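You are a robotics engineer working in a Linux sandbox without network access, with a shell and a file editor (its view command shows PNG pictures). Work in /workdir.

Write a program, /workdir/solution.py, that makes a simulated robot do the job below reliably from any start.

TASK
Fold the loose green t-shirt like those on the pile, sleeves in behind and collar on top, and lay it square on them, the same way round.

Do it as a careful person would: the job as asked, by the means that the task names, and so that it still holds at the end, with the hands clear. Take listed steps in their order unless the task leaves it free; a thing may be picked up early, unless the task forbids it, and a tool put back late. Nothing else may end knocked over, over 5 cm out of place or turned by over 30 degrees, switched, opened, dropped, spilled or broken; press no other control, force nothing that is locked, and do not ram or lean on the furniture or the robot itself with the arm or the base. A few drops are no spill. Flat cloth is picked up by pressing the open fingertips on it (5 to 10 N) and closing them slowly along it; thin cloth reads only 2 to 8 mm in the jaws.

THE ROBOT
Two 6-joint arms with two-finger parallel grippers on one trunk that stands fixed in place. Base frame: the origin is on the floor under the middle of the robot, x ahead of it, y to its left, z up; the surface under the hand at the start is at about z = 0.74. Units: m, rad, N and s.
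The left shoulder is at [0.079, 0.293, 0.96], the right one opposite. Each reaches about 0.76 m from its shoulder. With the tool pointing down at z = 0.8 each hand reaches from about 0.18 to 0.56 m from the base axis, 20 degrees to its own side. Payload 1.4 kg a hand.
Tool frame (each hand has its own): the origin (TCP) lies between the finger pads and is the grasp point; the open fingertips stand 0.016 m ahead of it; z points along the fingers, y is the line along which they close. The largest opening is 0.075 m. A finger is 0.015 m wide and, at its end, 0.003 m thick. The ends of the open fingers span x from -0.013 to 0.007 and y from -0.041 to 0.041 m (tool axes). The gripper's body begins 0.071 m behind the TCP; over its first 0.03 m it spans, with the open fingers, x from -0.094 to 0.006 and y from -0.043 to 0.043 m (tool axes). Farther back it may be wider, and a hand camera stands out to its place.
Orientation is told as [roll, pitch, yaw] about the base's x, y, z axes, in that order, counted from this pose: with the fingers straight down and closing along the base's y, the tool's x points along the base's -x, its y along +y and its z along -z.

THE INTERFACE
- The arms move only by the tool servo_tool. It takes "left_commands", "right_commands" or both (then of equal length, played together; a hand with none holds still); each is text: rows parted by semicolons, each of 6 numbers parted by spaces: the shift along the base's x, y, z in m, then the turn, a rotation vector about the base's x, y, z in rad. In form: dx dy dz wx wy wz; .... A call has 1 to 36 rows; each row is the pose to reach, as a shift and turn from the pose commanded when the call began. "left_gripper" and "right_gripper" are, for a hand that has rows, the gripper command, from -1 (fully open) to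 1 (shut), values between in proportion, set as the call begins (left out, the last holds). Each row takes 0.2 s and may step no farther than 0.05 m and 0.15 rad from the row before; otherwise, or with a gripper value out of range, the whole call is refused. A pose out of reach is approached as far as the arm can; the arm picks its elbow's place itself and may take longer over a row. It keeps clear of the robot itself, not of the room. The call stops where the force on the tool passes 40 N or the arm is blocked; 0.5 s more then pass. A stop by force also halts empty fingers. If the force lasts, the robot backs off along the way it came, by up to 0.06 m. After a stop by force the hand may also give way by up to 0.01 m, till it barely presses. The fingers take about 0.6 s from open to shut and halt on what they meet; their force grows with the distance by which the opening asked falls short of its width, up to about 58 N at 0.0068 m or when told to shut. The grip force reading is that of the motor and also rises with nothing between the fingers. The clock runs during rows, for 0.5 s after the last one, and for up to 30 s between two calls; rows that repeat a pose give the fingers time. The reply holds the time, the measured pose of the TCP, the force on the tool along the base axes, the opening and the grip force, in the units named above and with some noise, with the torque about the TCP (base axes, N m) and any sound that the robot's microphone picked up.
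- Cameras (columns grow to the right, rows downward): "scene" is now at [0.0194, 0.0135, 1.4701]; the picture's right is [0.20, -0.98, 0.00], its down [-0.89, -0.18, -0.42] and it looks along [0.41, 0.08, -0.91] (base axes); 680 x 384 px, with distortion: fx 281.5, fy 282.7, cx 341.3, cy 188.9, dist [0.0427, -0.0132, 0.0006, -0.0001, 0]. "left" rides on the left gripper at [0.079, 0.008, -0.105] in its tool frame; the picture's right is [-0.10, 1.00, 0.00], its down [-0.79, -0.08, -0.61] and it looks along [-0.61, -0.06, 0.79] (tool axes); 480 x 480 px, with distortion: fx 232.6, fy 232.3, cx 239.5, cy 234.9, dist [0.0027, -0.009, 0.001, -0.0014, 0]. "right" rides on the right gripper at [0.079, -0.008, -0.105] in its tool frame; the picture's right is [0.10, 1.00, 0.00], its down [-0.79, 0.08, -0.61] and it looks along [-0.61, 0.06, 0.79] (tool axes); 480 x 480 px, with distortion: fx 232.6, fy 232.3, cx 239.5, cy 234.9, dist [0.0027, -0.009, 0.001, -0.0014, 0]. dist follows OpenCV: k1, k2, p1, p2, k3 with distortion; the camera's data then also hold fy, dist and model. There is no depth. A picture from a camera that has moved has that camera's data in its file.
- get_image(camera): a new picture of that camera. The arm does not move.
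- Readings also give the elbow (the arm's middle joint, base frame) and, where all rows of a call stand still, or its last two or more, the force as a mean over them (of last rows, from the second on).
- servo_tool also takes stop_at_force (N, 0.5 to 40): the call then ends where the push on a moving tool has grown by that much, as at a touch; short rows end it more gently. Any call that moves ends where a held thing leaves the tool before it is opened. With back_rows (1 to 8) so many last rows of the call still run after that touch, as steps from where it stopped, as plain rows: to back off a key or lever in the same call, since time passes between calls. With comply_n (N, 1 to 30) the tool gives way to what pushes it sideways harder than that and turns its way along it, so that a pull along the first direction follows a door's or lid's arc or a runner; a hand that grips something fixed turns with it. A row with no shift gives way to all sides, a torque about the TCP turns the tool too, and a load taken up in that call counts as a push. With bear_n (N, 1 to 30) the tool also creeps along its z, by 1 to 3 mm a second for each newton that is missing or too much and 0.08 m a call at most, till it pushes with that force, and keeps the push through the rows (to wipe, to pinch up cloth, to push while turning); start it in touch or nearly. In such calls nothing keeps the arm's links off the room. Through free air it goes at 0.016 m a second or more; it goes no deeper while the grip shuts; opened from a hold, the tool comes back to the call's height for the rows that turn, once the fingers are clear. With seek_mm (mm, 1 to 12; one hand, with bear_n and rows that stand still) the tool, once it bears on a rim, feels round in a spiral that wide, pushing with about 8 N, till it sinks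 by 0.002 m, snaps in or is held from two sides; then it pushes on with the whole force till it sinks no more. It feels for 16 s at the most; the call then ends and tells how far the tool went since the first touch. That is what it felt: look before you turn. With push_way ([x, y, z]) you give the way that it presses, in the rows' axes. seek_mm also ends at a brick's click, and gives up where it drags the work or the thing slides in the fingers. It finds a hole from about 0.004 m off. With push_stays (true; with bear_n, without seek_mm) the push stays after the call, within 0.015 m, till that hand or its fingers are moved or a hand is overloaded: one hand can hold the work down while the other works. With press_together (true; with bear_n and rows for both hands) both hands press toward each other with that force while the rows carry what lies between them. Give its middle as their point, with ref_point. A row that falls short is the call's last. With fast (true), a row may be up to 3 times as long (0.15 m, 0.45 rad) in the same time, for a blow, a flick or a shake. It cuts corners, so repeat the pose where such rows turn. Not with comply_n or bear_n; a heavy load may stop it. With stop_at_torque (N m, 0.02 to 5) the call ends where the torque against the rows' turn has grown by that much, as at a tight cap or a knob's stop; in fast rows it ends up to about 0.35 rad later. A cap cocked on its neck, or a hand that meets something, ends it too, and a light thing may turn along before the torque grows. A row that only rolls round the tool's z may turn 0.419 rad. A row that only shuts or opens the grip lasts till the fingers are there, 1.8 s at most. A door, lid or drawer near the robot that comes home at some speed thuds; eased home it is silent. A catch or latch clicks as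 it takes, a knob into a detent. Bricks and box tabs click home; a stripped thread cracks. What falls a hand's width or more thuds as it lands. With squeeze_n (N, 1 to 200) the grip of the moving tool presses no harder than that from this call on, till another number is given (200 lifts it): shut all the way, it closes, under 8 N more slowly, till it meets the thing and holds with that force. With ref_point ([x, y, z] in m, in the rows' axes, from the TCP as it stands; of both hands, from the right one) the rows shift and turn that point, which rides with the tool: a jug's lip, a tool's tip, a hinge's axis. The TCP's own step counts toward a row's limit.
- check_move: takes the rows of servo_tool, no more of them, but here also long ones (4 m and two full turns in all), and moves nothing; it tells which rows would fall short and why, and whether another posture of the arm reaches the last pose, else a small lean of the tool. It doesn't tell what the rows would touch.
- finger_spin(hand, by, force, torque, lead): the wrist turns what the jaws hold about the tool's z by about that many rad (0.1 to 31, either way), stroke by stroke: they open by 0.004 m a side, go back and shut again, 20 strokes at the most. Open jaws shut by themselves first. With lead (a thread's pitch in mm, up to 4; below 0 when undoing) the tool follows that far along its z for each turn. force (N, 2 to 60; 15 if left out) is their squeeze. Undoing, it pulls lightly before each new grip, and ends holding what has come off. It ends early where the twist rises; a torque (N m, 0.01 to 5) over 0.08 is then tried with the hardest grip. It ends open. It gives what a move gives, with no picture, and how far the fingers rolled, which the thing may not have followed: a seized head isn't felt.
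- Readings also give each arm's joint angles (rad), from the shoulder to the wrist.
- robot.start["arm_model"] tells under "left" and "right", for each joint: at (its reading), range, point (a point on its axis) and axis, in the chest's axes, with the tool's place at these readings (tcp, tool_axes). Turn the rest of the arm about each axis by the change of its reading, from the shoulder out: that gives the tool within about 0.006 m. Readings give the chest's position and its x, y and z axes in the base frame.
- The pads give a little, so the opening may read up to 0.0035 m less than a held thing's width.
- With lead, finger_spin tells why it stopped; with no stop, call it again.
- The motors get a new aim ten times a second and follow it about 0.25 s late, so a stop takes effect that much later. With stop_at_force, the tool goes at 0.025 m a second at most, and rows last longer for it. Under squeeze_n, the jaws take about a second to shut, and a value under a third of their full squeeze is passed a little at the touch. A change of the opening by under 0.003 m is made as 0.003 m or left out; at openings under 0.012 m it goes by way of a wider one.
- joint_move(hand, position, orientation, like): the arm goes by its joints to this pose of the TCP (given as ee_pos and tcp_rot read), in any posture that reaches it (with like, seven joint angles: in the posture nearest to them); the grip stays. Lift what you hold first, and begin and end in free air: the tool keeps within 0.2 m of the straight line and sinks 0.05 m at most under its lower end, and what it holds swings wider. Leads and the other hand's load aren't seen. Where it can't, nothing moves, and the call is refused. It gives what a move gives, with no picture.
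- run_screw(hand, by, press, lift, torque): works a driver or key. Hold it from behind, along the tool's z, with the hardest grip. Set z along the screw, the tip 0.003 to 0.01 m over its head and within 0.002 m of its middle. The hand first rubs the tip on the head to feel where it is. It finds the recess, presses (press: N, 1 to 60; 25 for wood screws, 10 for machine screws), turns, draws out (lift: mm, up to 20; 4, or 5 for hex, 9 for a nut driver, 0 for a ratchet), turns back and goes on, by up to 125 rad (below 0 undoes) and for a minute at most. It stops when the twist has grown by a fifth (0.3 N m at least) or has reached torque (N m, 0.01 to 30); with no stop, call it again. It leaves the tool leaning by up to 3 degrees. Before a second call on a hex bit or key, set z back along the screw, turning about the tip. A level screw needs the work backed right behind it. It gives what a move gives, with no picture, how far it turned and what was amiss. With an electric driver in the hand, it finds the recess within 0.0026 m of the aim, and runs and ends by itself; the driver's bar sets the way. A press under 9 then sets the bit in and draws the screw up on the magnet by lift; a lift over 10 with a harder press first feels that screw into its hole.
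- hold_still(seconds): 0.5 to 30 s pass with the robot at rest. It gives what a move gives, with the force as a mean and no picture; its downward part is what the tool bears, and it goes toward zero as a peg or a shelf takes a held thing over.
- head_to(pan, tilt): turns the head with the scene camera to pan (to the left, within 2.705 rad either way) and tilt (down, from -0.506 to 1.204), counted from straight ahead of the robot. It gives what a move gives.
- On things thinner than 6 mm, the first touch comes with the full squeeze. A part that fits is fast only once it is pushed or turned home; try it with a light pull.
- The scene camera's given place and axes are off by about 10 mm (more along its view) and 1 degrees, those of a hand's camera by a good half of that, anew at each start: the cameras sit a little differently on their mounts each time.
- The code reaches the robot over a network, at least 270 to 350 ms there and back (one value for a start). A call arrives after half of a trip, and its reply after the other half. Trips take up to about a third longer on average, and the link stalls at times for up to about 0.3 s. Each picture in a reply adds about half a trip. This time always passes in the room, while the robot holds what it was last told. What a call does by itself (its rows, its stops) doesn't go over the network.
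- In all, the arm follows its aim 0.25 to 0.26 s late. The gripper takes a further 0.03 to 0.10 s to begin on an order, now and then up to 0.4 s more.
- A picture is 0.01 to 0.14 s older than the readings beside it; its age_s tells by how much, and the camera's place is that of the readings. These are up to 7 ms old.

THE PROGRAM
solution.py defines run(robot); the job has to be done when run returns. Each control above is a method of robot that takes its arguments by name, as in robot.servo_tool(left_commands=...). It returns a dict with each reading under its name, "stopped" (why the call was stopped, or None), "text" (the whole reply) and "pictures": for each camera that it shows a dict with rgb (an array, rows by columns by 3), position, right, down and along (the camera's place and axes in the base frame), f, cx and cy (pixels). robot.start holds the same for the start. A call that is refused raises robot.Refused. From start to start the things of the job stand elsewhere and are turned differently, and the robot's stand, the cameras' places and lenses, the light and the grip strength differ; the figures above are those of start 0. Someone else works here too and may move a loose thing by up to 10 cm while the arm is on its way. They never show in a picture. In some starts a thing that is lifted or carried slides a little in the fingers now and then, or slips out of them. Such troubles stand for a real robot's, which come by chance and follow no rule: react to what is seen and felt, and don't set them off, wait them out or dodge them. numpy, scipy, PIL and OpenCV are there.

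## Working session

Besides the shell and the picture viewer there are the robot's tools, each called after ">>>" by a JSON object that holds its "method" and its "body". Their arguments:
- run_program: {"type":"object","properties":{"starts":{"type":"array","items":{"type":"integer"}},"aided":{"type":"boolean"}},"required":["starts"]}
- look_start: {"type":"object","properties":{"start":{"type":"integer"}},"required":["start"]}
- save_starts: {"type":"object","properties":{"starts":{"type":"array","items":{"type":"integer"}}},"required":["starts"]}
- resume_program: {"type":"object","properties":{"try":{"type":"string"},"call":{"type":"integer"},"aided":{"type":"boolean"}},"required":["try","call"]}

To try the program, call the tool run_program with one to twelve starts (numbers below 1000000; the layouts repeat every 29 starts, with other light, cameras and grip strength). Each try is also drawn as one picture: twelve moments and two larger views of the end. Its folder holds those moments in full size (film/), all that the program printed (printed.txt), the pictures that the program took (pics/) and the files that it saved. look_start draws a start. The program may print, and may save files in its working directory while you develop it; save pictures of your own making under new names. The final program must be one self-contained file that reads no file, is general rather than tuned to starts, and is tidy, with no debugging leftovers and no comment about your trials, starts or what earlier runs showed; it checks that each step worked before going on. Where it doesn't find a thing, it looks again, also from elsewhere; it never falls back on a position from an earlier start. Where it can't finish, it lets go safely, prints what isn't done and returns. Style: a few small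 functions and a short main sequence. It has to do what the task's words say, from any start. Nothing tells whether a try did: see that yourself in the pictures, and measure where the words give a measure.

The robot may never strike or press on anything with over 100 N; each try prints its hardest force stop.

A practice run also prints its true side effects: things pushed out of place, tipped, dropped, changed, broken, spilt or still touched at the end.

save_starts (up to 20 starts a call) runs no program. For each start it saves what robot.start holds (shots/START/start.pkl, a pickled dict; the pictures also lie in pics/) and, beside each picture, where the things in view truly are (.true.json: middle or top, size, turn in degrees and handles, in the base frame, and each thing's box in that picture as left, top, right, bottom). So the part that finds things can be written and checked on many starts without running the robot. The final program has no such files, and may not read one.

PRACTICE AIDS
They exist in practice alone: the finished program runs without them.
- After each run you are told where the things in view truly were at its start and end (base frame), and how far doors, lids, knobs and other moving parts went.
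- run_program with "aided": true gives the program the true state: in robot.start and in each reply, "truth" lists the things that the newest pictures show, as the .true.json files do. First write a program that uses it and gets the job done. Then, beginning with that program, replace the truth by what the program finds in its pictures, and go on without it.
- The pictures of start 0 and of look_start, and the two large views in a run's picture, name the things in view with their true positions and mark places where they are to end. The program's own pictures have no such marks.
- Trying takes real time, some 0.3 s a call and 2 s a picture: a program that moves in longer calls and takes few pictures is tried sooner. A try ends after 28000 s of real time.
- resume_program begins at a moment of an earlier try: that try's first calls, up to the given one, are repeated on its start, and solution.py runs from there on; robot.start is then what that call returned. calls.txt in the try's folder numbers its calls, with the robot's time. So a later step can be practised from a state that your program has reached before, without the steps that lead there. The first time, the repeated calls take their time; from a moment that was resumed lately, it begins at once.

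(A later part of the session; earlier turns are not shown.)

```bash
cd /workdir/dev; wc -l *.py; cat core.py
```

```text
  131 base.py
   49 cal.py
   13 col.py
  499 core.py
   13 e1.py
   37 e10.py
   12 e11.py
   23 e12.py
   22 e13.py
   23 e2.py
   34 e3.py
   16 e4.py
   30 e5.py
   27 e6.py
   32 e7.py
   29 e8.py
    6 e9.py
   25 fin.py
   19 geo.py
   10 hand.py
   16 ik.py
   46 ks.py
   25 kt.py
   16 mont.py
   20 mt.py
   19 pile.py
   23 pile2.py
   25 rect.py
   29 see.py
   28 seq.py
   20 sheet.py
   10 t.py
   10 top.py
    9 trk.py
    4 var.py
   21 vt.py
   50 wrap.py
 1421 total
"""Fold the loose t-shirt, sleeves behind and collar on top, and lay it square on the pile.

A pose on the table is (x, y, heading); the heading points from hem to collar. In a pose's own
axes, u runs toward the collar and v to the left. Hand positions are those of the fingertips.
"""
import cv2
import numpy as np
from scipy.optimize import least_squares
from scipy.spatial import cKDTree
from scipy.spatial.transform import Rotation

HANDS = ("left", "right")
SIDE = {"left": 1, "right": -1}
UP = np.array([0.0, 0.0, 1.0])
DOWN = np.diag([-1.0, 1.0, -1.0])       # tool axes with the fingers straight down
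TIP = np.array([0.0, 0.0, 0.016])       # fingertips in the tool frame
TABLE, PILE_TOP = 0.74, 0.781
PLATE = (0.17, 0.44, 0.90)              # front, half width and top of the robot's plate, with a margin
LOWEST = {"left": 0.768, "right": 0.805}  # for the hand's body and camera; the right one passes the pile

# Half outlines of the shirt, (u from the hem, v), and the outline of the pile as the head sees it.
COLLAR = [(0.4885, 0.068), (0.4995, 0.058), (0.4885, 0.035), (0.4835, 0)]
OPEN = [(0, 0), (0, 0.182), (0.2945, 0.182), (0.281, 0.219), (0.381, 0.281), (0.4505, 0.166)] + COLLAR
TUCKED = [(0, 0), (0, 0.1), (0.473, 0.1075)] + COLLAR
STACK = [(-0.129, 0), (-0.111, 0.102), (0, 0.105), (0.078, 0.109), (0.119, 0.079), (0.116, -0.03),
         (0.107, -0.097), (0.083, -0.117), (-0.02, -0.116), (-0.101, -0.106), (-0.121, -0.073)]
WAIST = 0.247                           # the cross fold, from the hem: the origin of the shirt's pose
PACKET = (0.244, 0.215)                 # length and width of a folded shirt
PINCH = 0.064                           # opening of the fingers for a pinch
RIDGE = PINCH / 2                       # cloth that stands between the fingers after it
HALF_GRIP = 0.082                       # the hands carry the packet this far from its middle


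class Trouble(Exception):
    """A step did not work."""


# ---------------------------------------------------------------- geometry

def turn(vector):
    return cv2.Rodrigues(np.asarray(vector, float))[0]


def turn_between(a, b):
    return Rotation.from_matrix(b @ a.T).as_rotvec()


def tool(yaw, lean=0.0):
    """Tool axes: fingers down, then leaning forward about their closing line, then yawed."""
    return turn([0, 0, yaw]) @ turn([0, -lean, 0]) @ DOWN


def spot(pose, u, v, z):
    c, s = np.cos(pose[2]), np.sin(pose[2])
    return np.stack(np.broadcast_arrays(pose[0] + c * u - s * v, pose[1] + s * u + c * v, z), -1)


def own_axes(pose, points):
    c, s = np.cos(pose[2]), np.sin(pose[2])
    return (points[:, :2] - pose[:2]) @ np.array([[c, -s], [s, c]])


def shoulder(hand):
    return np.array([0.06, 0.3 * SIDE[hand], 0.96])


def room(hand, tip, rot, gap):
    """Margins of a hand's pose to the arm's limits, the robot's plate and the table."""
    wrist = tip - rot @ [0.044, 0, 0.1824] - shoulder(hand)
    out = wrist * [1, 1, 0] / np.hypot(*wrist[:2])
    dip = np.arctan2(rot[2, 2], rot[:, 2] @ out)
    x, z = wrist @ out - 0.02 - 0.074 * np.cos(dip), wrist[2] - 0.074 * np.sin(dip)
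    span = np.hypot(x, z)
    forearm = np.arctan2(z, x) - np.arccos(np.clip((span ** 2 - 0.0062) / (0.504 * span), -1, 1))
    axis = np.sin(dip) * out - np.cos(dip) * UP
    spin = np.arctan2(axis @ rot[:, 1], axis @ rot[:, 0])
    parts = [(0, s * gap / 2, 0) for s in (1, -1)] + [(0, s * (gap / 2 + 0.036), -0.085) for s in (1, -1)]
    parts += [(-0.094, s * 0.043, -0.087) for s in (1, -1)] + [(0.079, s * 0.01, -0.121) for s in (1, -1)]
    parts = tip + np.array(parts) @ rot.T
    plate = (np.stack([parts[:, 0], abs(parts[:, 1]), parts[:, 2]], 1) - PLATE).max(1)
    return np.r_[0.1 * (0.495 - span), 0.509 - span, 0.1 * (1.47 - abs(forearm - dip - 0.243)), 0.1 * (1.97 - abs(spin)),
                 plate, parts[2:, 2] - LOWEST[hand]]


def feasible(hand, tip, rot, gap, level):
    """The orientation nearest to rot that the arm can take; with level, both fingertips stay equally high."""
    if room(hand, tip, rot, gap).min() >= 0:
        return rot
    axes = np.array([rot[:, 1], UP, np.cross(rot[:, 1], UP)])
    cost = np.array([1, 2, 12 if level else 1.5]) * 0.006

    def residual(w):
        return np.r_[cost * w, np.minimum(room(hand, tip, turn(w @ axes) @ rot, gap), 0)]
    return turn(least_squares(residual, np.zeros(3), method="lm", xtol=1e-3, ftol=1e-3).x @ axes) @ rot


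def between(a, b, step, spin):
    """Poses (position, axes) from just after a up to b, at most step and spin apart."""
    w = turn_between(a[1], b[1])
    n = int(max(np.linalg.norm(b[0] - a[0]) / step, np.linalg.norm(w) / spin) - 1e-6) + 1
    return n, lambda k: (a[0] + (b[0] - a[0]) * k, turn(w * k) @ a[1])


def eased(rows):
    """Every fourth row, but closer together at both ends, for a soft start and stop."""
    picks, k, stride = [], 0, 0
    while k < len(rows):
        stride = min(stride + 1, 4, int(np.sqrt(2 * (len(rows) - k) + 0.25) - 0.5))
        k += stride
        picks.append(rows[k - 1])
    return picks


def subdivide(path, step, spin):
    """Fill in a path, a list of {hand: (position, axes)}; its first entry is left out."""
    out = []
    for a, b in zip(path, path[1:]):
        legs = {hand: between(a[hand], b[hand], step, spin) for hand in b}
        n = max(count for count, _ in legs.values())
        out += [{hand: at(k / n) for hand, (_, at) in legs.items()} for k in range(1, n + 1)]
    return out


# ---------------------------------------------------------------- arms

def bearing(force):
    return dict(bear_n=force, push_way=[0, 0, -1])


class Arms:
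    def __init__(self, robot):
        self.robot, self.state = robot, dict(robot.start)
        self.gap = {hand: 0.075 for hand in HANDS}

    def pose(self, hand):
        rot = Rotation.from_euler("xyz", self.state[hand + "_tcp_rot"]).as_matrix() @ DOWN
        return self.state[hand + "_ee_pos"] + rot @ TIP, rot

    def here(self, hands=HANDS, rise=0.0):
        return {hand: (self.pose(hand)[0] + rise * UP, self.pose(hand)[1]) for hand in hands}

    def play(self, rows, gap=None, **options):
        """One call. A gap of -1 shuts the fingers hard."""
        for hand in rows[0]:
            tip, rot = self.pose(hand)
            steps = [np.r_[p - r @ TIP - (tip - rot @ TIP), turn_between(rot, r)] for p, r in (row[hand] for row in rows)]
            options[hand + "_commands"] = ";".join(" ".join(f"{x:.5f}" for x in step) for step in steps)
            if gap is not None:
                options[hand + "_gripper"] = float(np.clip(1 - (gap + 0.002) / 0.03825, -1, 1))
                self.gap[hand] = max(gap, 0)
        reply = self.robot.servo_tool(**options)
        self.state.update(reply)
        if reply["stopped"]:
            raise Trouble(f"a move was stopped ({reply['stopped']})")
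        if any(np.linalg.norm(self.pose(hand)[0] - tip) > 0.04 for hand, (tip, _) in rows[-1].items()):
            raise Trouble("a hand could not reach its place")

    def move(self, path, step=0.046, gap=None, hold=0, level=False, **options):
        """Follow a path, tilting each hand as far as its reach and the surroundings call for."""
        def possible(rows):
            return [{hand: (tip, feasible(hand, tip, rot, max(self.gap[hand] if gap is None else gap, 0.015), level))
                     for hand, (tip, rot) in row.items()} for row in rows]
        start = [self.here(path[0])]
        rows = possible(eased(subdivide(start + possible(path), step / 4, 0.033)))
        rows = subdivide(start + rows + rows[-1:] * hold, 0.047, 0.145)
        for k in range(0, len(rows), 36):
            self.play(rows[k:k + 36], gap, **options)

    def press(self, places, force):
        """Set the fingertips down on the cloth and let them bear on it."""
        self.move([{hand: (tip + 0.012 * UP, rot) for hand, (tip, rot) in places.items()}], step=0.02,
                  level=min(self.gap[hand] for hand in places) > 0)
        for rows in (6, 2, 2):
            self.play([self.here(places)] * rows, **bearing(force))
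            if all(self.state[hand + "_force"][2] > 0.6 * force for hand in places):
                return

    def withdraw(self, wide=False):
        """Lift the hands and take them out of the head's view of the shirt, or with wide of the pile too."""
        rest = {"left": (np.array([0.27, 0.55, 0.92]), tool(0.8)), "right": (np.array([0.28, -0.33, 0.9]), tool(0.5))}
        if wide:
            rest["right"] = np.array([0.25, -0.62, 0.95]), tool(-0.8)
        lifted = {}
        for hand, (tip, rot) in self.here().items():
            toward = (shoulder(hand) - tip) * [0.03, 0.03, 0]
            lifted[hand] = tip + toward + UP * np.clip(0.87 - tip[2], 0, 0.07), rot
        self.move([lifted, rest])


# ---------------------------------------------------------------- vision

class Shape:
    """A closed outline that runs from its near end up the left side, seen at height z."""

    def __init__(self, corners, z):
        corners = np.array(corners, float)
        points, normals = [], []
        for a, b in zip(corners, np.roll(corners, -1, 0)):
            length = np.linalg.norm(b - a)
            for k in np.arange(0.001, length, 0.002):
                points.append(a + (b - a) * k / length)
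                normals.append(np.array([a[1] - b[1], b[0] - a[0]]) / length)
        self.z, self.corners, self.points, self.normals = z, corners, np.array(points), np.array(normals)
        self.tree = cKDTree(self.points)

    def at(self, pose, every=1):
        return spot(pose, *self.points[::every].T, self.z)[..., :2]

    def outside(self, pose, points):
        """How far each point lies outside of the outline (below 0: inside)."""
        own = own_axes(pose, points)
        distance, i = self.tree.query(own)
        across = ((own - self.points[i]) * self.normals[i]).sum(1)
        return np.where(distance < 0.004, across, np.sign(across) * distance)

    def search(self, points, guess, span, swing):
        """The pose within span and swing of the guess that puts most of the outline on the points."""
        corner = guess[:2] - 0.75
        grid = np.ones((300, 300), np.uint8)
        grid[tuple(np.clip((points[:, :2] - corner) / 0.005, 0, 299).astype(int).T)] = 0
        near = np.exp(-(cv2.distanceTransform(grid, cv2.DIST_L2, 3) / 2) ** 2)
        shifts = np.arange(-span, span + 0.001, 0.01)
        cells = np.round(shifts / 0.005).astype(int)
        found = []
        for angle in np.arange(-swing, swing + 0.001, 0.04):
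            i, j = ((self.at(guess + [0, 0, angle], 10) - corner) / 0.005).astype(int).T
            score = near[i + cells[:, None, None], j + cells[None, :, None]].mean(2)
            a, b = np.unravel_index(score.argmax(), score.shape)
            found.append((score[a, b], shifts[a], shifts[b], angle))
        return guess + max(found)[1:]

    def fit(self, points, guess, span=0.12, swing=0.4):
        """The best pose, and the share of the outline that was seen there."""
        pose = self.search(points, np.asarray(guess, float), span, swing)
        close = points[abs(self.outside(pose, points)) < 0.025]
        if len(close) < 20:
            return pose, 0.0
        pose = least_squares(lambda p: self.outside(p, close), pose, loss="cauchy", f_scale=0.004, max_nfev=15).x
        return pose, np.mean(cKDTree(close[:, :2]).query(self.at(pose))[0] < 0.01)


def shirt_shape(left, right, z):
    return Shape([(u - WAIST, v) for u, v in left + [(u, -v) for u, v in right[-2:0:-1]]], z)


FLAT = shirt_shape(OPEN, OPEN, 0.743)
HALF_DONE = shirt_shape(TUCKED, OPEN, 0.744)
STRIP = shirt_shape(TUCKED, TUCKED, 0.747)
PILE = Shape(STACK, 0.76)


def green_patches(picture):
    """The outlines of all green cloth in a picture, in thirds of a pixel."""
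    rgb = cv2.GaussianBlur(picture["rgb"].astype(np.float32), (0, 0), 0.6)
    light = rgb.sum(2)
    rgb = cv2.resize(rgb / np.median(rgb[light > np.percentile(light, 75)], 0) + 0.02, None, fx=3, fy=3)
    green = (rgb[..., 0] < 0.83 * rgb[..., 1]) & (rgb[..., 2] < 0.95 * rgb[..., 1])
    green = cv2.morphologyEx(green.astype(np.uint8), cv2.MORPH_OPEN, np.ones((5, 5), np.uint8))
    return [c for c in cv2.findContours(green, cv2.RETR_EXTERNAL, cv2.CHAIN_APPROX_NONE)[0] if cv2.contourArea(c) > 2000]


def green_edges(picture):
    """Viewing rays, in the camera's axes, of the outer edges of all green cloth in a picture."""
    pixels = [c[::4] for c in green_patches(picture)]
    if not pixels:
        return np.zeros((0, 3))
    lens = np.array([[picture["f"], 0, picture["cx"]], [0, picture["fy"], picture["cy"]], [0, 0, 1]])
    rays = cv2.undistortPoints((np.vstack(pixels) - 1) / 3, lens, np.array(picture["dist"], float))[:, 0]
    return np.c_[rays, np.ones(len(rays))]


class Eye:
    """The head's camera."""
    VIEWS = ((0.0, 1.1), (0.5, 1.15), (-0.7, 1.15), (-0.2, 0.85))

    def __init__(self, robot):
        self.robot, self.mount = robot, np.zeros(6)

    def look(self, view=None):
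        if view:
            self.robot.head_to(pan=view[0], tilt=view[1])
        picture = self.robot.get_image(camera="scene")["pictures"]["scene"]
        self.view = picture, green_edges(picture)
        return self.view

    def edges(self, z, view=None, mount=None):
        """Where the edges in a view (else the last) lie, taken to be at height z."""
        picture, rays = view or self.view
        mount = self.mount if mount is None else mount
        axes = np.array([picture["right"], picture["down"], picture["along"]]).T
        origin, rays = picture["position"] + axes @ mount[:3], rays @ (axes @ turn(mount[3:])).T
        return origin + rays * (z - origin[2]) / np.minimum(rays[:, 2:], -0.01)

    def survey(self):
        """Find the flat shirt and the pile, and learn how the camera sits on its mount:
        the shirt has to come out in one and the same place from every turn of the head."""
        views = [self.look(view) for view in self.VIEWS[::-1]]
        points = self.edges(FLAT.z)
        if not len(points):
            raise Trouble("no green shirt is in view")
        shirt, seen = FLAT.fit(points, np.r_[np.median(points[:, :2], 0), 0], 0.3, 1.5)
        views = [(p, rays[abs(FLAT.outside(shirt, self.edges(FLAT.z, (p, rays)))) < 0.05][::2]) for p, rays in views]

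        def residual(x):
            edges = np.vstack([self.edges(FLAT.z, view, x[3:9]) for view in views])
            return np.r_[FLAT.outside(x, edges) - x[9], 0.01 * x[3:9]]
        x = np.r_[shirt, np.zeros(7)]
        for scale in (0.005, 0.001):
            x = least_squares(residual, x, loss="cauchy", f_scale=scale, max_nfev=12).x
        self.mount = x[3:9]
        shirt = self.find(FLAT, x[:3])
        points = self.edges(PILE.z)
        rest = points[(FLAT.outside(shirt, points) > 0.03) & (np.hypot(*points[:, :2].T) < 1)]
        if not len(rest):
            raise Trouble("no pile is in view")
        return shirt, self.find(PILE, np.r_[np.median(rest[:, :2], 0), 0], swing=1.2, fresh=False)

    def find(self, shape, guess, swing=0.4, fresh=True):
        """The pose of a shape near the guess; if too little of it shows, look again from elsewhere."""
        for k, view in enumerate((None,) + self.VIEWS[::-1]):
            if fresh or k:
                self.look(view)
            pose, seen = shape.fit(self.edges(shape.z), guess, swing=swing)
            if seen > 0.55:
                return pose
        raise Trouble("the pile is not in view" if shape is PILE else "the shirt does not lie as it should")

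    def moved(self, shape, pose):
        """Whether green now shows beside a shape where there was none: the arms can only hide it."""
        before = self.edges(shape.z)
        self.look()
        now = self.edges(shape.z)
        now = now[abs(shape.outside(pose, now) - 0.06) < 0.05]
        return np.sum(cKDTree(before).query(now)[0] > 0.012) > 25


# ---------------------------------------------------------------- steps

def hover(arms, eye, shape, pose, hands_at, gap):
    """Bring the hands over their places on the cloth; returns the pose that the cloth has then."""
    for _ in range(3):
        above = [{hand: (np.r_[tip[:2], z], rot) for hand, (tip, rot) in hands_at(pose).items()} for z in (0.83, 0.775)]
        arms.move(above, gap=gap, level=gap > 0)
        if not eye.moved(shape, pose):
            return pose
        arms.withdraw()
        pose = eye.find(shape, pose)
    raise Trouble("the shirt does not stay in its place")


V = dict(force=6, spread=0.015, step=0.025, level=False, a={"left": (0.17, 0.15, 0), "right": (-0.2, -0.14, 0)},
         b={"left": (0.17, 0, -1.0), "right": (-0.19, 0, -1.0)}, stop=False, spread2=0.005, end=0.01, need=0.002)


def snap(arms, *cameras):
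    pass


def inspect(arms, pile):
    pass


def slide(arms, eye, shape, pose, goal, places):
    """Turn and shift the shirt on the table under two fingertips, which draw apart to keep it taut.
    places: (u, v, tool yaw) of each hand."""
    apart = np.subtract(places["left"], places["right"])[:2]
    apart /= np.linalg.norm(apart)

    def hands_at(pose, spread=0.0, heights=dict.fromkeys(HANDS, shape.z - 0.003)):
        return {hand: (spot(pose, *((u, v) + SIDE[hand] * spread * apart), heights[hand]), tool(pose[2] + yaw))
                for hand, (u, v, yaw) in places.items()}
    pose = hover(arms, eye, shape, pose, hands_at, 0.0)
    arms.press(hands_at(pose), V["force"])
    heights = {hand: arms.pose(hand)[0][2] for hand in HANDS}
    path = [hands_at(pose + k * (goal - pose), V["spread" if shape is FLAT else "spread2"] * np.sqrt(k), heights) for k in np.linspace(0, 1, 13)[1:]]
    arms.move(path, step=V["step"], level=V["level"], **bearing(V["force"]))


def pinch(arms, grips, thickness):
    """Gather the cloth under each hand into a ridge, till every layer is between the fingers."""
    for attempt in range(3):
        if attempt:
            arms.move([{hand: (tip + 0.035 * UP, rot) for hand, (tip, rot) in grips.items()}], gap=0.074, level=True)
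        arms.press(grips, 8)
        arms.play([arms.here(grips)], -1, **bearing(8))
        grips = {hand: grip for hand, grip in grips.items() if arms.state[hand + "_finger_gap"] < thickness}
        if not grips:
            return
    if any(arms.state[hand + "_finger_gap"] < thickness / 2 for hand in grips):
        raise Trouble("the fingers could not pinch the cloth")


def fold_side(arms, eye, shape, pose, side, end):
    """Lift the shirt by a fold line till that side hangs, and lay it down again so that the side goes under.
    The hands end by this much inward of where they pinched."""
    def hands_at(pose, inward=0.0, z=0.0):
        return {hand: (spot(pose, u - WAIST, side * (v - inward), TABLE + z), tool(pose[2]))
                for hand, (u, v) in (("left", (0.435, 0.1075)), ("right", (0.03, 0.105)))}
    pose = hover(arms, eye, shape, pose, hands_at, PINCH)
    pinch(arms, hands_at(pose), V['need'])
    top, shift = 0.211 - RIDGE, end - RIDGE
    lift = [(RIDGE, 0.032), (0.08 + shift / 2, 0.115), (0.18 + shift, top)]
    lay = [(0.165 + shift, top - 0.035), (0.085 + shift, 0.083), (end + 0.025, 0.033), (end, 0.015)]
    arms.move([hands_at(pose, *point) for point in lift], step=0.03, hold=1)
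    snap(arms, 'right', 'left')
    arms.move([hands_at(pose, *point) for point in lay], step=0.02)
    arms.play([arms.here()], 0.025)
    arms.withdraw()


def carrying(pose, u, z):
    """The hands on the cross fold of a packet: the left one leans away to leave room for the right one."""
    return {hand: (spot(pose, u, SIDE[hand] * HALF_GRIP, z), tool(pose[2] - np.pi / 2, lean))
            for hand, lean in (("left", 0.6), ("right", -0.15))}


def landing(pile):
    """The path that lays the hanging packet on the pile, from the far edge toward the near one.
    Where the left arm cannot reach the far edge, the packet comes down turned and is drawn round a bend."""
    end, low, hang = RIDGE - PACKET[0] / 2, PILE_TOP + 0.022, PILE_TOP + 0.25 - RIDGE
    descent = [(0.11, hang + 0.03), (0.11, hang), (0.095, hang - 0.025), (0.0, PILE_TOP + 0.11), (-0.07, PILE_TOP + 0.045)]

    def overreach(row):
        offset = row["left"][0] - shoulder("left")
        return np.hypot(np.hypot(*offset[:2]) - 0.02, offset[2]) - 0.755

    def bent(angle):
        pivot = spot(pile, end, HALF_GRIP + 0.13, 0)
        return np.r_[spot(np.r_[pivot[:2], pile[2] + angle], -end, -HALF_GRIP - 0.13, 0)[:2], pile[2] + angle]
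    last = carrying(pile, end, low)
    toward = (shoulder("left") - last["left"][0]) * [1, 1, 0]
    pile = pile + toward / np.linalg.norm(toward) * max(overreach(last), 0)
    for bend in np.arange(0, 0.9, 0.04):
        path = [carrying(bent(bend), u, z) for u, z in descent]
        if max(map(overreach, path)) < 0:
            break
    return path + [carrying(bent(angle), end, low + 0.02 * angle) for angle in np.linspace(bend, 0, 1 + int(bend / 0.1 + 0.9))]


def fold_onto_pile(arms, eye, pose, pile):
    """Pick the strip up by its waist, so that it hangs doubled, and lay it on the pile; returns the pile's pose."""
    def hands_at(pose, z=TABLE + 0.005):
        return carrying(pose, 0, z)
    pose = hover(arms, eye, STRIP, pose, hands_at, PINCH)
    pinch(arms, hands_at(pose), V['need'])
    arms.move([hands_at(pose, 1.04)], step=0.035)
    snap(arms, 'right', 'left')
    path = landing(pile)
    arms.move(path[:1], step=0.035, hold=2)
    eye.look()
    arms.move(path[1:], step=0.02, hold=2)
    arms.play([arms.here()], 0.025)
    return pile


def pat(arms, pile):
    """Press the folds of the packet flat with the right hand's open fingertips."""
    places = [(u, v, -np.pi / 2) for v, way in ((0.08, -1), (-0.08, 1)) for u in way * np.array([-0.055, 0.055])]
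    places += [(0.03, 0, -np.pi / 2)]
    path = [{"right": (spot(pile, u, v, PILE_TOP + z), tool(pile[2] + yaw))}
            for u, v, yaw in places for z in (0.055, 0.007, 0.007, 0.055)]
    arms.move(path, gap=0.06)


def fold_and_stack(arms, eye):
    arms.withdraw(wide=True)
    shirt, pile = eye.survey()

    # With the collar to the left, each arm has one end of a side's fold line in reach.
    goal = np.array([0.47, np.clip(PILE.at(pile)[:, 1].max() + 0.33, 0.14, 0.18), 1.52])
    slide(arms, eye, FLAT, shirt, goal, V["a"])
    arms.withdraw()
    shirt = eye.find(FLAT, goal)
    fold_side(arms, eye, FLAT, shirt, 1, -0.03)
    shirt = eye.find(HALF_DONE, shirt)
    fold_side(arms, eye, HALF_DONE, shirt, -1, V['end'])
    shirt = eye.find(STRIP, shirt)

    # With the collar ahead again, the arms stand side by side for the cross fold.
    goal = np.array([0.45, 0.02, 0.45])
    slide(arms, eye, STRIP, shirt, goal, V["b"])
    arms.withdraw(wide=True)
    shirt, pile = eye.find(STRIP, goal), eye.find(PILE, pile, fresh=False)
    if V['stop']: return
    pile = fold_onto_pile(arms, eye, shirt, pile)
    arms.withdraw(wide=True)
    eye.look()
    pat(arms, pile)
    inspect(arms, pile)
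    arms.withdraw(wide=True)
    eye.look()


def run(robot):
    arms, eye = Arms(robot), Eye(robot)
    try:
        fold_and_stack(arms, eye)
    except (Trouble, robot.Refused) as trouble:
        print(f"The shirt is not folded on the pile: {trouble}.")
```

```bash
cd /workdir/dev; cat wrap.py; echo ------; cat var.py; echo ------; cat mk.sh; echo ------; cat fin.py; echo -----; cat seq.py; echo -----; cat trk.py
```

```text
# ================= dev wrapper
import builtins, traceback, time
def log(*a):
    with open("log.txt","a") as f: builtins.print(*a,file=f)
IDS={(0.3486, 0.1844, 0.9528): 0, (0.3435, 0.2609, 0.9836): 1, (0.326, 0.2796, 0.9526): 2, (0.3074, 0.2465, 0.9525): 3, (0.3115, 0.1188, 0.9528): 4, (0.3294, 0.2203, 1.0072): 5, (0.3039, 0.1378, 1.0176): 6, (0.3533, 0.1776, 0.9526): 7, (0.3831, 0.2195, 0.9524): 8, (0.2953, 0.1531, 1.0129): 9, (0.3478, 0.1896, 0.9524): 10, (0.2831, 0.1764, 1.0275): 11, (0.342, 0.2852, 0.9819): 12, (0.2704, 0.0393, 0.9528): 13, (0.3264, 0.0708, 0.953): 14, (0.3485, 0.1852, 0.9526): 15, (0.3411, 0.1979, 0.9526): 16, (0.3576, 0.1674, 0.9527): 17, (0.3085, 0.1278, 0.9526): 18, (0.3151, 0.1133, 0.9524): 19, (0.317, 0.2345, 0.9887): 20, (0.3482, 0.2869, 0.9863): 21, (0.2961, 0.1538, 1.0042): 22, (0.3122, 0.1148, 0.9938): 23, (0.2838, 0.1757, 1.0113): 24, (0.2947, 0.1568, 0.9745): 25, (0.299, 0.148, 0.9758): 26, (0.3518, 0.1753, 0.9528): 27, (0.3545, 0.1768, 0.9525): 28}
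def which(robot): return IDS.get(tuple(robot.start["left_ee_pos"]),-1)
def where(): return "/".join(f.name for f in traceback.extract_stack()[:-2] if f.name not in ("play","move","fold_and_stack","run","<module>","main","core_run","look","<listcomp>") and f.filename==where.__code__.co_filename)
class Proxy:
    def __init__(s,r): s.r=r; s.start=r.start; s.Refused=r.Refused; s.n=0; s.st=dict(r.start)
    def __getattr__(s,name):
        def call(**k):
            s.n+=1
            try: rep=getattr(s.r,name)(**k)
            except s.r.Refused as e: log(s.n,name,"REFUSED",e); raise
            line=f"{s.n} {name[:5]}{'' if k.get('camera','scene')=='scene' else 'H'} {where()} t={rep.get('time_s')} {rep.get('stopped') or ''}"
            for h in HANDS:
                if h+"_commands" in k:
                    rows=k[h+"_commands"].split(";"); last=np.array(rows[-1].split(),float)
                    R=lambda st:Rotation.from_euler("xyz",st[h+"_tcp_rot"]).as_matrix()@DOWN
                    e=np.array(rep[h+"_ee_pos"])-s.st[h+"_ee_pos"]-last[:3]; w=turn_between(turn(last[3:])@R(s.st),R(rep))
                    line+=f" | {h[0]} n{len(rows)} {(rep[h+'_ee_pos']+R(rep)@TIP).round(3)} e{(e*1000).round().astype(int)} w{np.degrees(w).round().astype(int)} F{rep[h+'_force']} gap {rep[h+'_finger_gap']}"
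            s.st.update(rep); log(line)
            for l in rep["text"].split("\n"):
                if name=="servo_tool" and not l.startswith(("time_s","left_","right_","chest","head pan","left joints","right joints")): log("      >>",l)
            if name=="get_image":
                for t in rep.get("truth",[]):
                    if "neck" in t:
                        if t.get("own_corners")!=getattr(s,"lt",None) or 1: log("   truth",{k:v for k,v in t.items() if k not in("name","corners","box")})
            return rep
        return call
_fit=Shape.fit
def fit(self,*a,**k):
    pose,seen=_fit(self,*a,**k)
    log("   fit",[n for n,v in globals().items() if v is self],pose[:2].round(4),np.degrees(pose[2]).round(1),"seen",round(float(seen),2)); return pose,seen
Shape.fit=fit
def snap(arms,*cams):
    for c in cams: arms.robot.get_image(camera=c)
def inspect(arms,pile):
    for yaw,lean,u,v,z in ((-np.pi/2,-0.45,0,-0.0,0.93),(0,0,-0.07,0,0.9),(np.pi/2,-0.1,0,-0.04,0.9)):
        try: arms.move([{"right":(spot(pile,u,v,z),tool(pile[2]+yaw,lean))}],gap=0.074)
        except Trouble as e: log("inspect",e)
        snap(arms,"right")
core_run=run
def run(robot):
    global START
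    START=which(robot); log("start",START)
    if "variant" in globals(): variant(START)
    try: core_run(Proxy(robot))
    except Exception: log(traceback.format_exc()); raise
------
def variant(n):
    k=[2,5,0,19,12,7,1,3,4,6,8,9].index(n)
    V.update(spread2=(0,0.005,0.01)[k%3],end=(0.02,0.01,0.0,-0.015)[k//3])
    log(V)
------
#!/bin/bash
cd /workdir; cat dev/core.py dev/wrap.py "$@" > solution.py; python3 -c "import solution"
------
"""fin.py run starts... : the end state in the pile's axes (scene view at z=.79 and hand views), plus truth in pile axes"""
import sys,glob,re,ast; sys.path.insert(0,'/workdir/dev')
from rect import *
import core,vt
def pileview(f,pile,z,res=0.001,half=0.17):
    p=loadpic(f); n=int(2*half/res); g=half-(np.arange(n)+.5)*res; U,V=np.meshgrid(g,g,indexing='ij')
    P=core.spot(pile,U,V,z).reshape(-1,3); A=np.array([p['right'],p['down'],p['along']]); C=(P-p['position'])@A.T; C[:,2]=np.maximum(C[:,2],1e-3)
    K=np.array([[p['f'],0,p['cx']],[0,p['fy'],p['cy']],[0,0,1]]); px=cv2.projectPoints(C,np.zeros(3),np.zeros(3),K,np.array(p['dist'],float))[0].reshape(n,n,2).astype(np.float32)
    im=cv2.remap(p['rgb'],px[...,0],px[...,1],cv2.INTER_CUBIC); im=(255*(im/255.)**0.65).astype(np.uint8)
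    return im
def last_truth(d):
    t=[l for l in open(d+'/log.txt') if l.startswith('   truth')]
    return ast.literal_eval(t[-1][9:])
if __name__=='__main__':
  run=int(sys.argv[1]); tiles=[]
  for s in sys.argv[2:]:
    d=f'/workdir/runs/{run:03d}_start{s}'; q,pile=vt.truth(int(s)); t=last_truth(d)
    o=lambda p:np.r_[core.own_axes(pile,np.array([p]))[0],p[2]-0.781]*1000
    f=lambda p:'(%4.0f %4.0f %3.0f)'%tuple(o(p))
    print(f'{s:>3} c',f(t['centre']),'top',round((t['top_z']-.781)*1000),'neck',f(t['neck']),'hem',f(t['own_corners'][0]),f(t['own_corners'][1]),'slv',f(t['own_corners'][3]),f(t['own_corners'][2]),t['lies_open'])
    H=sorted(glob.glob(d+'/pics/*_right.png'))[-3:]; S=sorted(glob.glob(d+'/pics/*_scene.png'))[-1]
    ims=[cv2.resize(pileview(S,pile,0.79),(320,320))]+[cv2.resize((255*(loadpic(h)['rgb'][:400,40:440]/255.)**0.65).astype(np.uint8),(320,320),interpolation=cv2.INTER_AREA) for h in (H[1:2]+H[2:3])]
    cv2.putText(ims[0],s,(5,315),0,0.6,(255,0,0),2); tiles.append(np.hstack(ims))
  if len(tiles)%2: tiles.append(tiles[0]*0)
  cv2.imwrite('/workdir/dev/m.png',np.vstack([np.hstack(tiles[i:i+2]) for i in range(0,len(tiles),2)])[:,:,::-1])
-----
"""seq.py run starts... : top views after each step, one row a start"""
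import sys,glob,re; sys.path.insert(0,'/workdir/dev')
from rect import *
run=sys.argv[1]; rows=[]; res=0.0026
def pics(d):
    L=open(d+'/log.txt').read().split('\n'); F=sorted(f for f in glob.glob(d+'/pics/*_scene.png') if not f.endswith('000_scene.png'))
    out=[];k=0;prev=''
    for l in L:
        m=re.match(r'\d+ (\w+) (\S*)',l)
        if not m: continue
        if m[1]=='get_i':
            if k<len(F) and prev.startswith('servo') and 'hover' not in m[2] and 'survey' not in m[2]: out.append(F[k])
            k+=1
        if m[1]!='get_iH': prev=m[1]+m[2]
    return out
if __name__=='__main__':
  for s in sys.argv[2:]:
    sel=pics(f'/workdir/runs/{int(run):03d}_start{s}')[:4]
    ims=[]
    for f in sel:
        im=topview(loadpic(f),0.745,0.16,0.78,-0.22,0.42,res); im=(255*(im/255.)**0.7).astype(np.uint8)
        cv2.putText(im,s+' '+f.split('/')[-1][:3],(5,im.shape[0]-6),0,0.45,(255,0,0)); ims.append(im)
    while len(ims)<4: ims.append(ims[0]*0)
    rows.append(np.hstack(ims))
  if len(rows)>5:
    if len(rows)%2: rows.append(rows[0]*0)
    h=len(rows)//2; rows=[np.hstack([rows[i],rows[i+h]]) for i in range(h)]
  cv2.imwrite('/workdir/dev/m.png',np.vstack(rows)[:,:,::-1])
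-----
"""trk.py run starts: true corners in the fitted pose's axes after every step"""
import sys,re,ast,numpy as np; sys.path.insert(0,'/workdir/dev'); import core
for s in sys.argv[2:]:
    L=open(f'/workdir/runs/{int(sys.argv[1]):03d}_start{s}/log.txt').read().split('\n'); out=[]
    for i,l in enumerate(L):
        if re.match(r'\d+ get_i (find|look_at|fold_\w+/find) ',l) and 'servo' in L[i-1] and L[i+2].startswith('   fit'):
            t=ast.literal_eval(L[i+1][9:]); m=re.match(r"   fit \['(\w+)'\] \[\s*(\S+)\s+(\S+)\s*\] (\S+) seen (\S+)",L[i+2])
            p=np.array([float(m[2]),float(m[3]),np.radians(float(m[4]))]); o=lambda q:'%4.0f %4.0f'%tuple(core.own_axes(p,np.array([q]))[0]*1000)
            c=t['own_corners']; print(f"{s:>3} {m[1][:5]:5} {p[0]:.3f} {p[1]:.3f} {m[4]:>5} {m[5]:4} top {(t['top_z']-.74)*1000:2.0f} neck {o(t['neck'])} | hem {o(c[0])} | {o(c[1])} | slv {o(c[3])} | {o(c[2])}")
```

```bash
cd /workdir/dev; python3 fin.py 20 2 5 0 19 12 7 1 3 4 6 8 9; python3 trk.py 20 2 5 0 19 12 7 | head -40; cat ks.py; nproc
```

```text
  2 c (  -6    4  14) top 41 neck ( 102    1   2) hem (  92   53  10) ( 102 -100   5) slv (  33   -4   7) (  67    1  11) 0.28
  5 c (  11    0   7) top 36 neck ( 130  -38 -16) hem (  65  103  12) ( 110 -105 -21) slv (  20  118 -40) (  72  -47   8) 0.33
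  0 c ( 112  -12 152) top 278 neck ( 125  -18  36) hem (  88   76  21) (  94 -119  38) slv ( 113   27  96) ( 117  -47  70) 0.11
 19 c (   4   28   1) top 29 neck ( 116   40 -23) hem ( 114  135 -27) (  99  -83   4) slv (  77   83   0) (  53   45   6) 0.33
 12 c (  -0    1  13) top 38 neck ( 118    5   0) hem (  78   48  22) ( 108  -65   6) slv (  40   31  20) (  57   -3  20) 0.31
  7 c (   5   -7  11) top 32 neck ( 128   -2 -10) hem ( 120   78   0) (  77 -112 -28) slv (  46   -2  19) (  86  -53   3) 0.32
  1 c (   5   -9   9) top 32 neck ( 132   -3 -16) hem (  97   52   9) (  86  -97   2) slv (  84   20   8) (  92  -58   1) 0.34
  3 c (  -4   -6  13) top 36 neck ( 108  -11   3) hem (  90   91  14) (  99 -115 -27) slv (  44   14   9) (  63  -16   8) 0.3
  4 c (  -1   17  11) top 38 neck ( 125   29  -9) hem ( 102  104  -1) ( 102 -102   8) slv (  36   33   5) (  75  -21   2) 0.32
  6 c ( 321  451 -35) top -18 neck ( 478  599 -39) hem (  69  332 -39) ( 165  262 -40) slv ( 399  549 -40) ( 419  573 -40) 0.62
  8 c ( 118  -12 145) top 274 neck ( 133  -21  26) hem ( 105   47  19) ( 105 -134  49) slv ( 119    9  74) ( 106  -57  73) 0.11
  9 c (  -5   14   9) top 46 neck ( 126  -15  -2) hem (  85   55  12) (  57 -111  -2) slv (  16  115 -40) (  42   -0   5) 0.33
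  2 FLAT  0.478 0.147  83.5 0.75 top  7 neck  235    5 | hem -241  185 | -249 -176 | slv  138  275 |  131 -266
  2 HALF_ 0.428 0.147  81.5 0.91 top 24 neck  240   -0 | hem -235   39 | -242 -177 | slv  142  -20 |  143 -274
  2 STRIP 0.430 0.149  83.3 0.88 top 26 neck  238  -12 | hem -233   45 | -242  -48 | slv  138  -25 |  139   27
  2 STRIP 0.471 0.037  31.2 0.68 top 33 neck  212  -31 | hem -245   45 | -249  -54 | slv  112  -36 |  119   16
  5 FLAT  0.464 0.127  84.3 0.77 top  7 neck  235    5 | hem -239  183 | -248 -177 | slv  138  273 |  131 -266
  5 HALF_ 0.411 0.136  83.3 0.64 top 31 neck  231   17 | hem -241   40 | -245 -181 | slv  149  -10 |  139 -260
  5 STRIP 0.422 0.137  85.4 0.78 top 31 neck  222  -14 | hem -239   51 | -242  -48 | slv  148   -4 |  145   12
  5 STRIP 0.452 0.030  36.3 0.59 top 30 neck  222  -54 | hem -228   44 | -244  -43 | slv  153   32 |  155   -9
  0 FLAT  0.470 0.130  82.2 1.0  top  6 neck  235    3 | hem -246  183 | -248 -180 | slv  139  275 |  138 -271
  0 HALF_ 0.421 0.149  85.1 0.9  top 27 neck  229    6 | hem -249   95 | -246 -187 | slv  122  -28 |  143 -272
  0 STRIP 0.425 0.139  84.2 0.79 top 27 neck  240    0 | hem -241   95 | -227  -35 | slv  130  -24 |  171   25
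  0 STRIP 0.461 0.040  27.6 0.82 top 23 neck  232   -6 | hem -250   78 | -230  -46 | slv  126  -26 |  169   17
 19 FLAT  0.492 0.116  79.7 0.86 top 20 neck  237    1 | hem -245  172 | -217 -190 | slv  143  273 |  139 -273
 19 HALF_ 0.444 0.137  81.5 0.83 top 28 neck  228    6 | hem -256   71 | -246 -186 | slv  115  -41 |  145 -271
 19 STRIP 0.450 0.125  79.4 0.72 top 30 neck  234   18 | hem -251   66 | -229  -72 | slv  125  -30 |  159   34
 19 STRIP 0.448 0.028  35.7 0.74 top 26 neck  241    1 | hem -231   47 | -214  -74 | slv  134  -32 |  170   23
 12 FLAT  0.479 0.167  86.2 0.99 top  7 neck  235    1 | hem -243  181 | -249 -180 | slv  139  272 |  136 -271
 12 HALF_ 0.425 0.176  85.8 0.9  top 24 neck  230    3 | hem -249   51 | -247 -186 | slv  128  -28 |  142 -275
 12 STRIP 0.439 0.176  84.3 0.81 top 24 neck  229   -4 | hem -249   55 | -235  -73 | slv  126  -19 |  152   36
 12 STRIP 0.457 0.029  28.5 0.79 top 24 neck  232   -7 | hem -245   56 | -224  -77 | slv  130  -17 |  157   35
  7 FLAT  0.480 0.133  85.7 0.96 top  7 neck  236    2 | hem -243  182 | -248 -180 | slv  141  273 |  136 -271
  7 HALF_ 0.431 0.143  85.6 0.86 top 29 neck  230   15 | hem -250   50 | -243 -183 | slv  127  -29 |  148 -265
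  7 STRIP 0.440 0.132  84.9 0.79 top 29 neck  239    8 | hem -237   50 | -227  -71 | slv  136  -19 |  167    7
  7 STRIP 0.458 0.028  30.2 0.81 top 28 neck  244    4 | hem -231   48 | -222  -67 | slv  143  -16 |  170   10
"""kinematic dry run of core for all layouts"""
import sys,pickle; sys.path.insert(0,'/workdir/dev')
import core
from core import *
import vt, time
class R:
    class Refused(Exception): pass
    def __init__(s,n):
        s.start={k:v for k,v in pickle.load(open(f'/workdir/shots/{n}/start.pkl','rb')).items() if k!='pictures'}
        s.st=dict(s.start); s.t=0; s.calls=[]; s.gap={h:0.075 for h in HANDS}
    def servo_tool(s,**k):
        rec={}
        for h in HANDS:
            if h+'_commands' not in k: continue
            rows=np.array([[float(x) for x in r.split()] for r in k[h+'_commands'].split(';')])
            assert len(rows)<=36
            p0=np.array(s.st[h+'_ee_pos']); R0=Rotation.from_euler('xyz',s.st[h+'_tcp_rot']).as_matrix()@DOWN
            if h+'_gripper' in k: s.gap[h]=max((1-k[h+'_gripper'])*0.03825-0.002,0)
            pp,RR=p0,R0; out=[]
            for r in rows:
                p=p0+r[:3]; Rn=turn(r[3:])@R0
                assert np.linalg.norm(p-pp)<=0.05,(h,p,pp); assert np.linalg.norm(turn_between(RR,Rn))<=0.15
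                pp,RR=p,Rn; out.append((p+Rn@TIP,Rn,room(h,p+Rn@TIP,Rn,s.gap[h])))
            s.st[h+'_ee_pos']=pp; s.st[h+'_tcp_rot']=Rotation.from_matrix(RR@DOWN.T).as_euler('xyz')
            s.st[h+'_force']=[0,0,9]; s.st[h+'_finger_gap']=0.007; rec[h]=out
        s.t+=0.2*len(rows)+0.9
        s.calls.append(([f.name for f in __import__('traceback').extract_stack()[3:-1]],rec,k))
        return {**s.st,'stopped':None}
    def hold_still(s,**k): return {**s.st,'stopped':None}
class E:
    def __init__(s,n): s.n=n
    def survey(s): return vt.truth(s.n)
    def find(s,shape,guess,**k): return np.array(guess)
    def moved(s,*a): return False
    def look(s,*a): pass
def dry(n):
    r=R(n); fold_and_stack(Arms(r),E(n)); return r
if __name__=='__main__':
  for n in map(int,sys.argv[1:]) if sys.argv[1:] else range(29):
    t=time.time(); r=dry(n); msg=[]
    for i,(st,rec,k) in enumerate(r.calls):
        for h,out in rec.items():
            m=np.array([o[2] for o in out]); j=np.unravel_index(m.argmin(),m.shape)
            m[:,0]=0; j=np.unravel_index(m.argmin(),m.shape)
            if m.min()<-0.004: msg.append(f"{i}:{'/'.join(x for x in st if x not in('play','move','fold_and_stack','dry'))}:{h[0]} c{j[1]} {m.min()*1000:.0f}")
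    print(n,'t',round(r.t),'calls',len(r.calls),'cpu',round(time.time()-t,1),msg)
2
```

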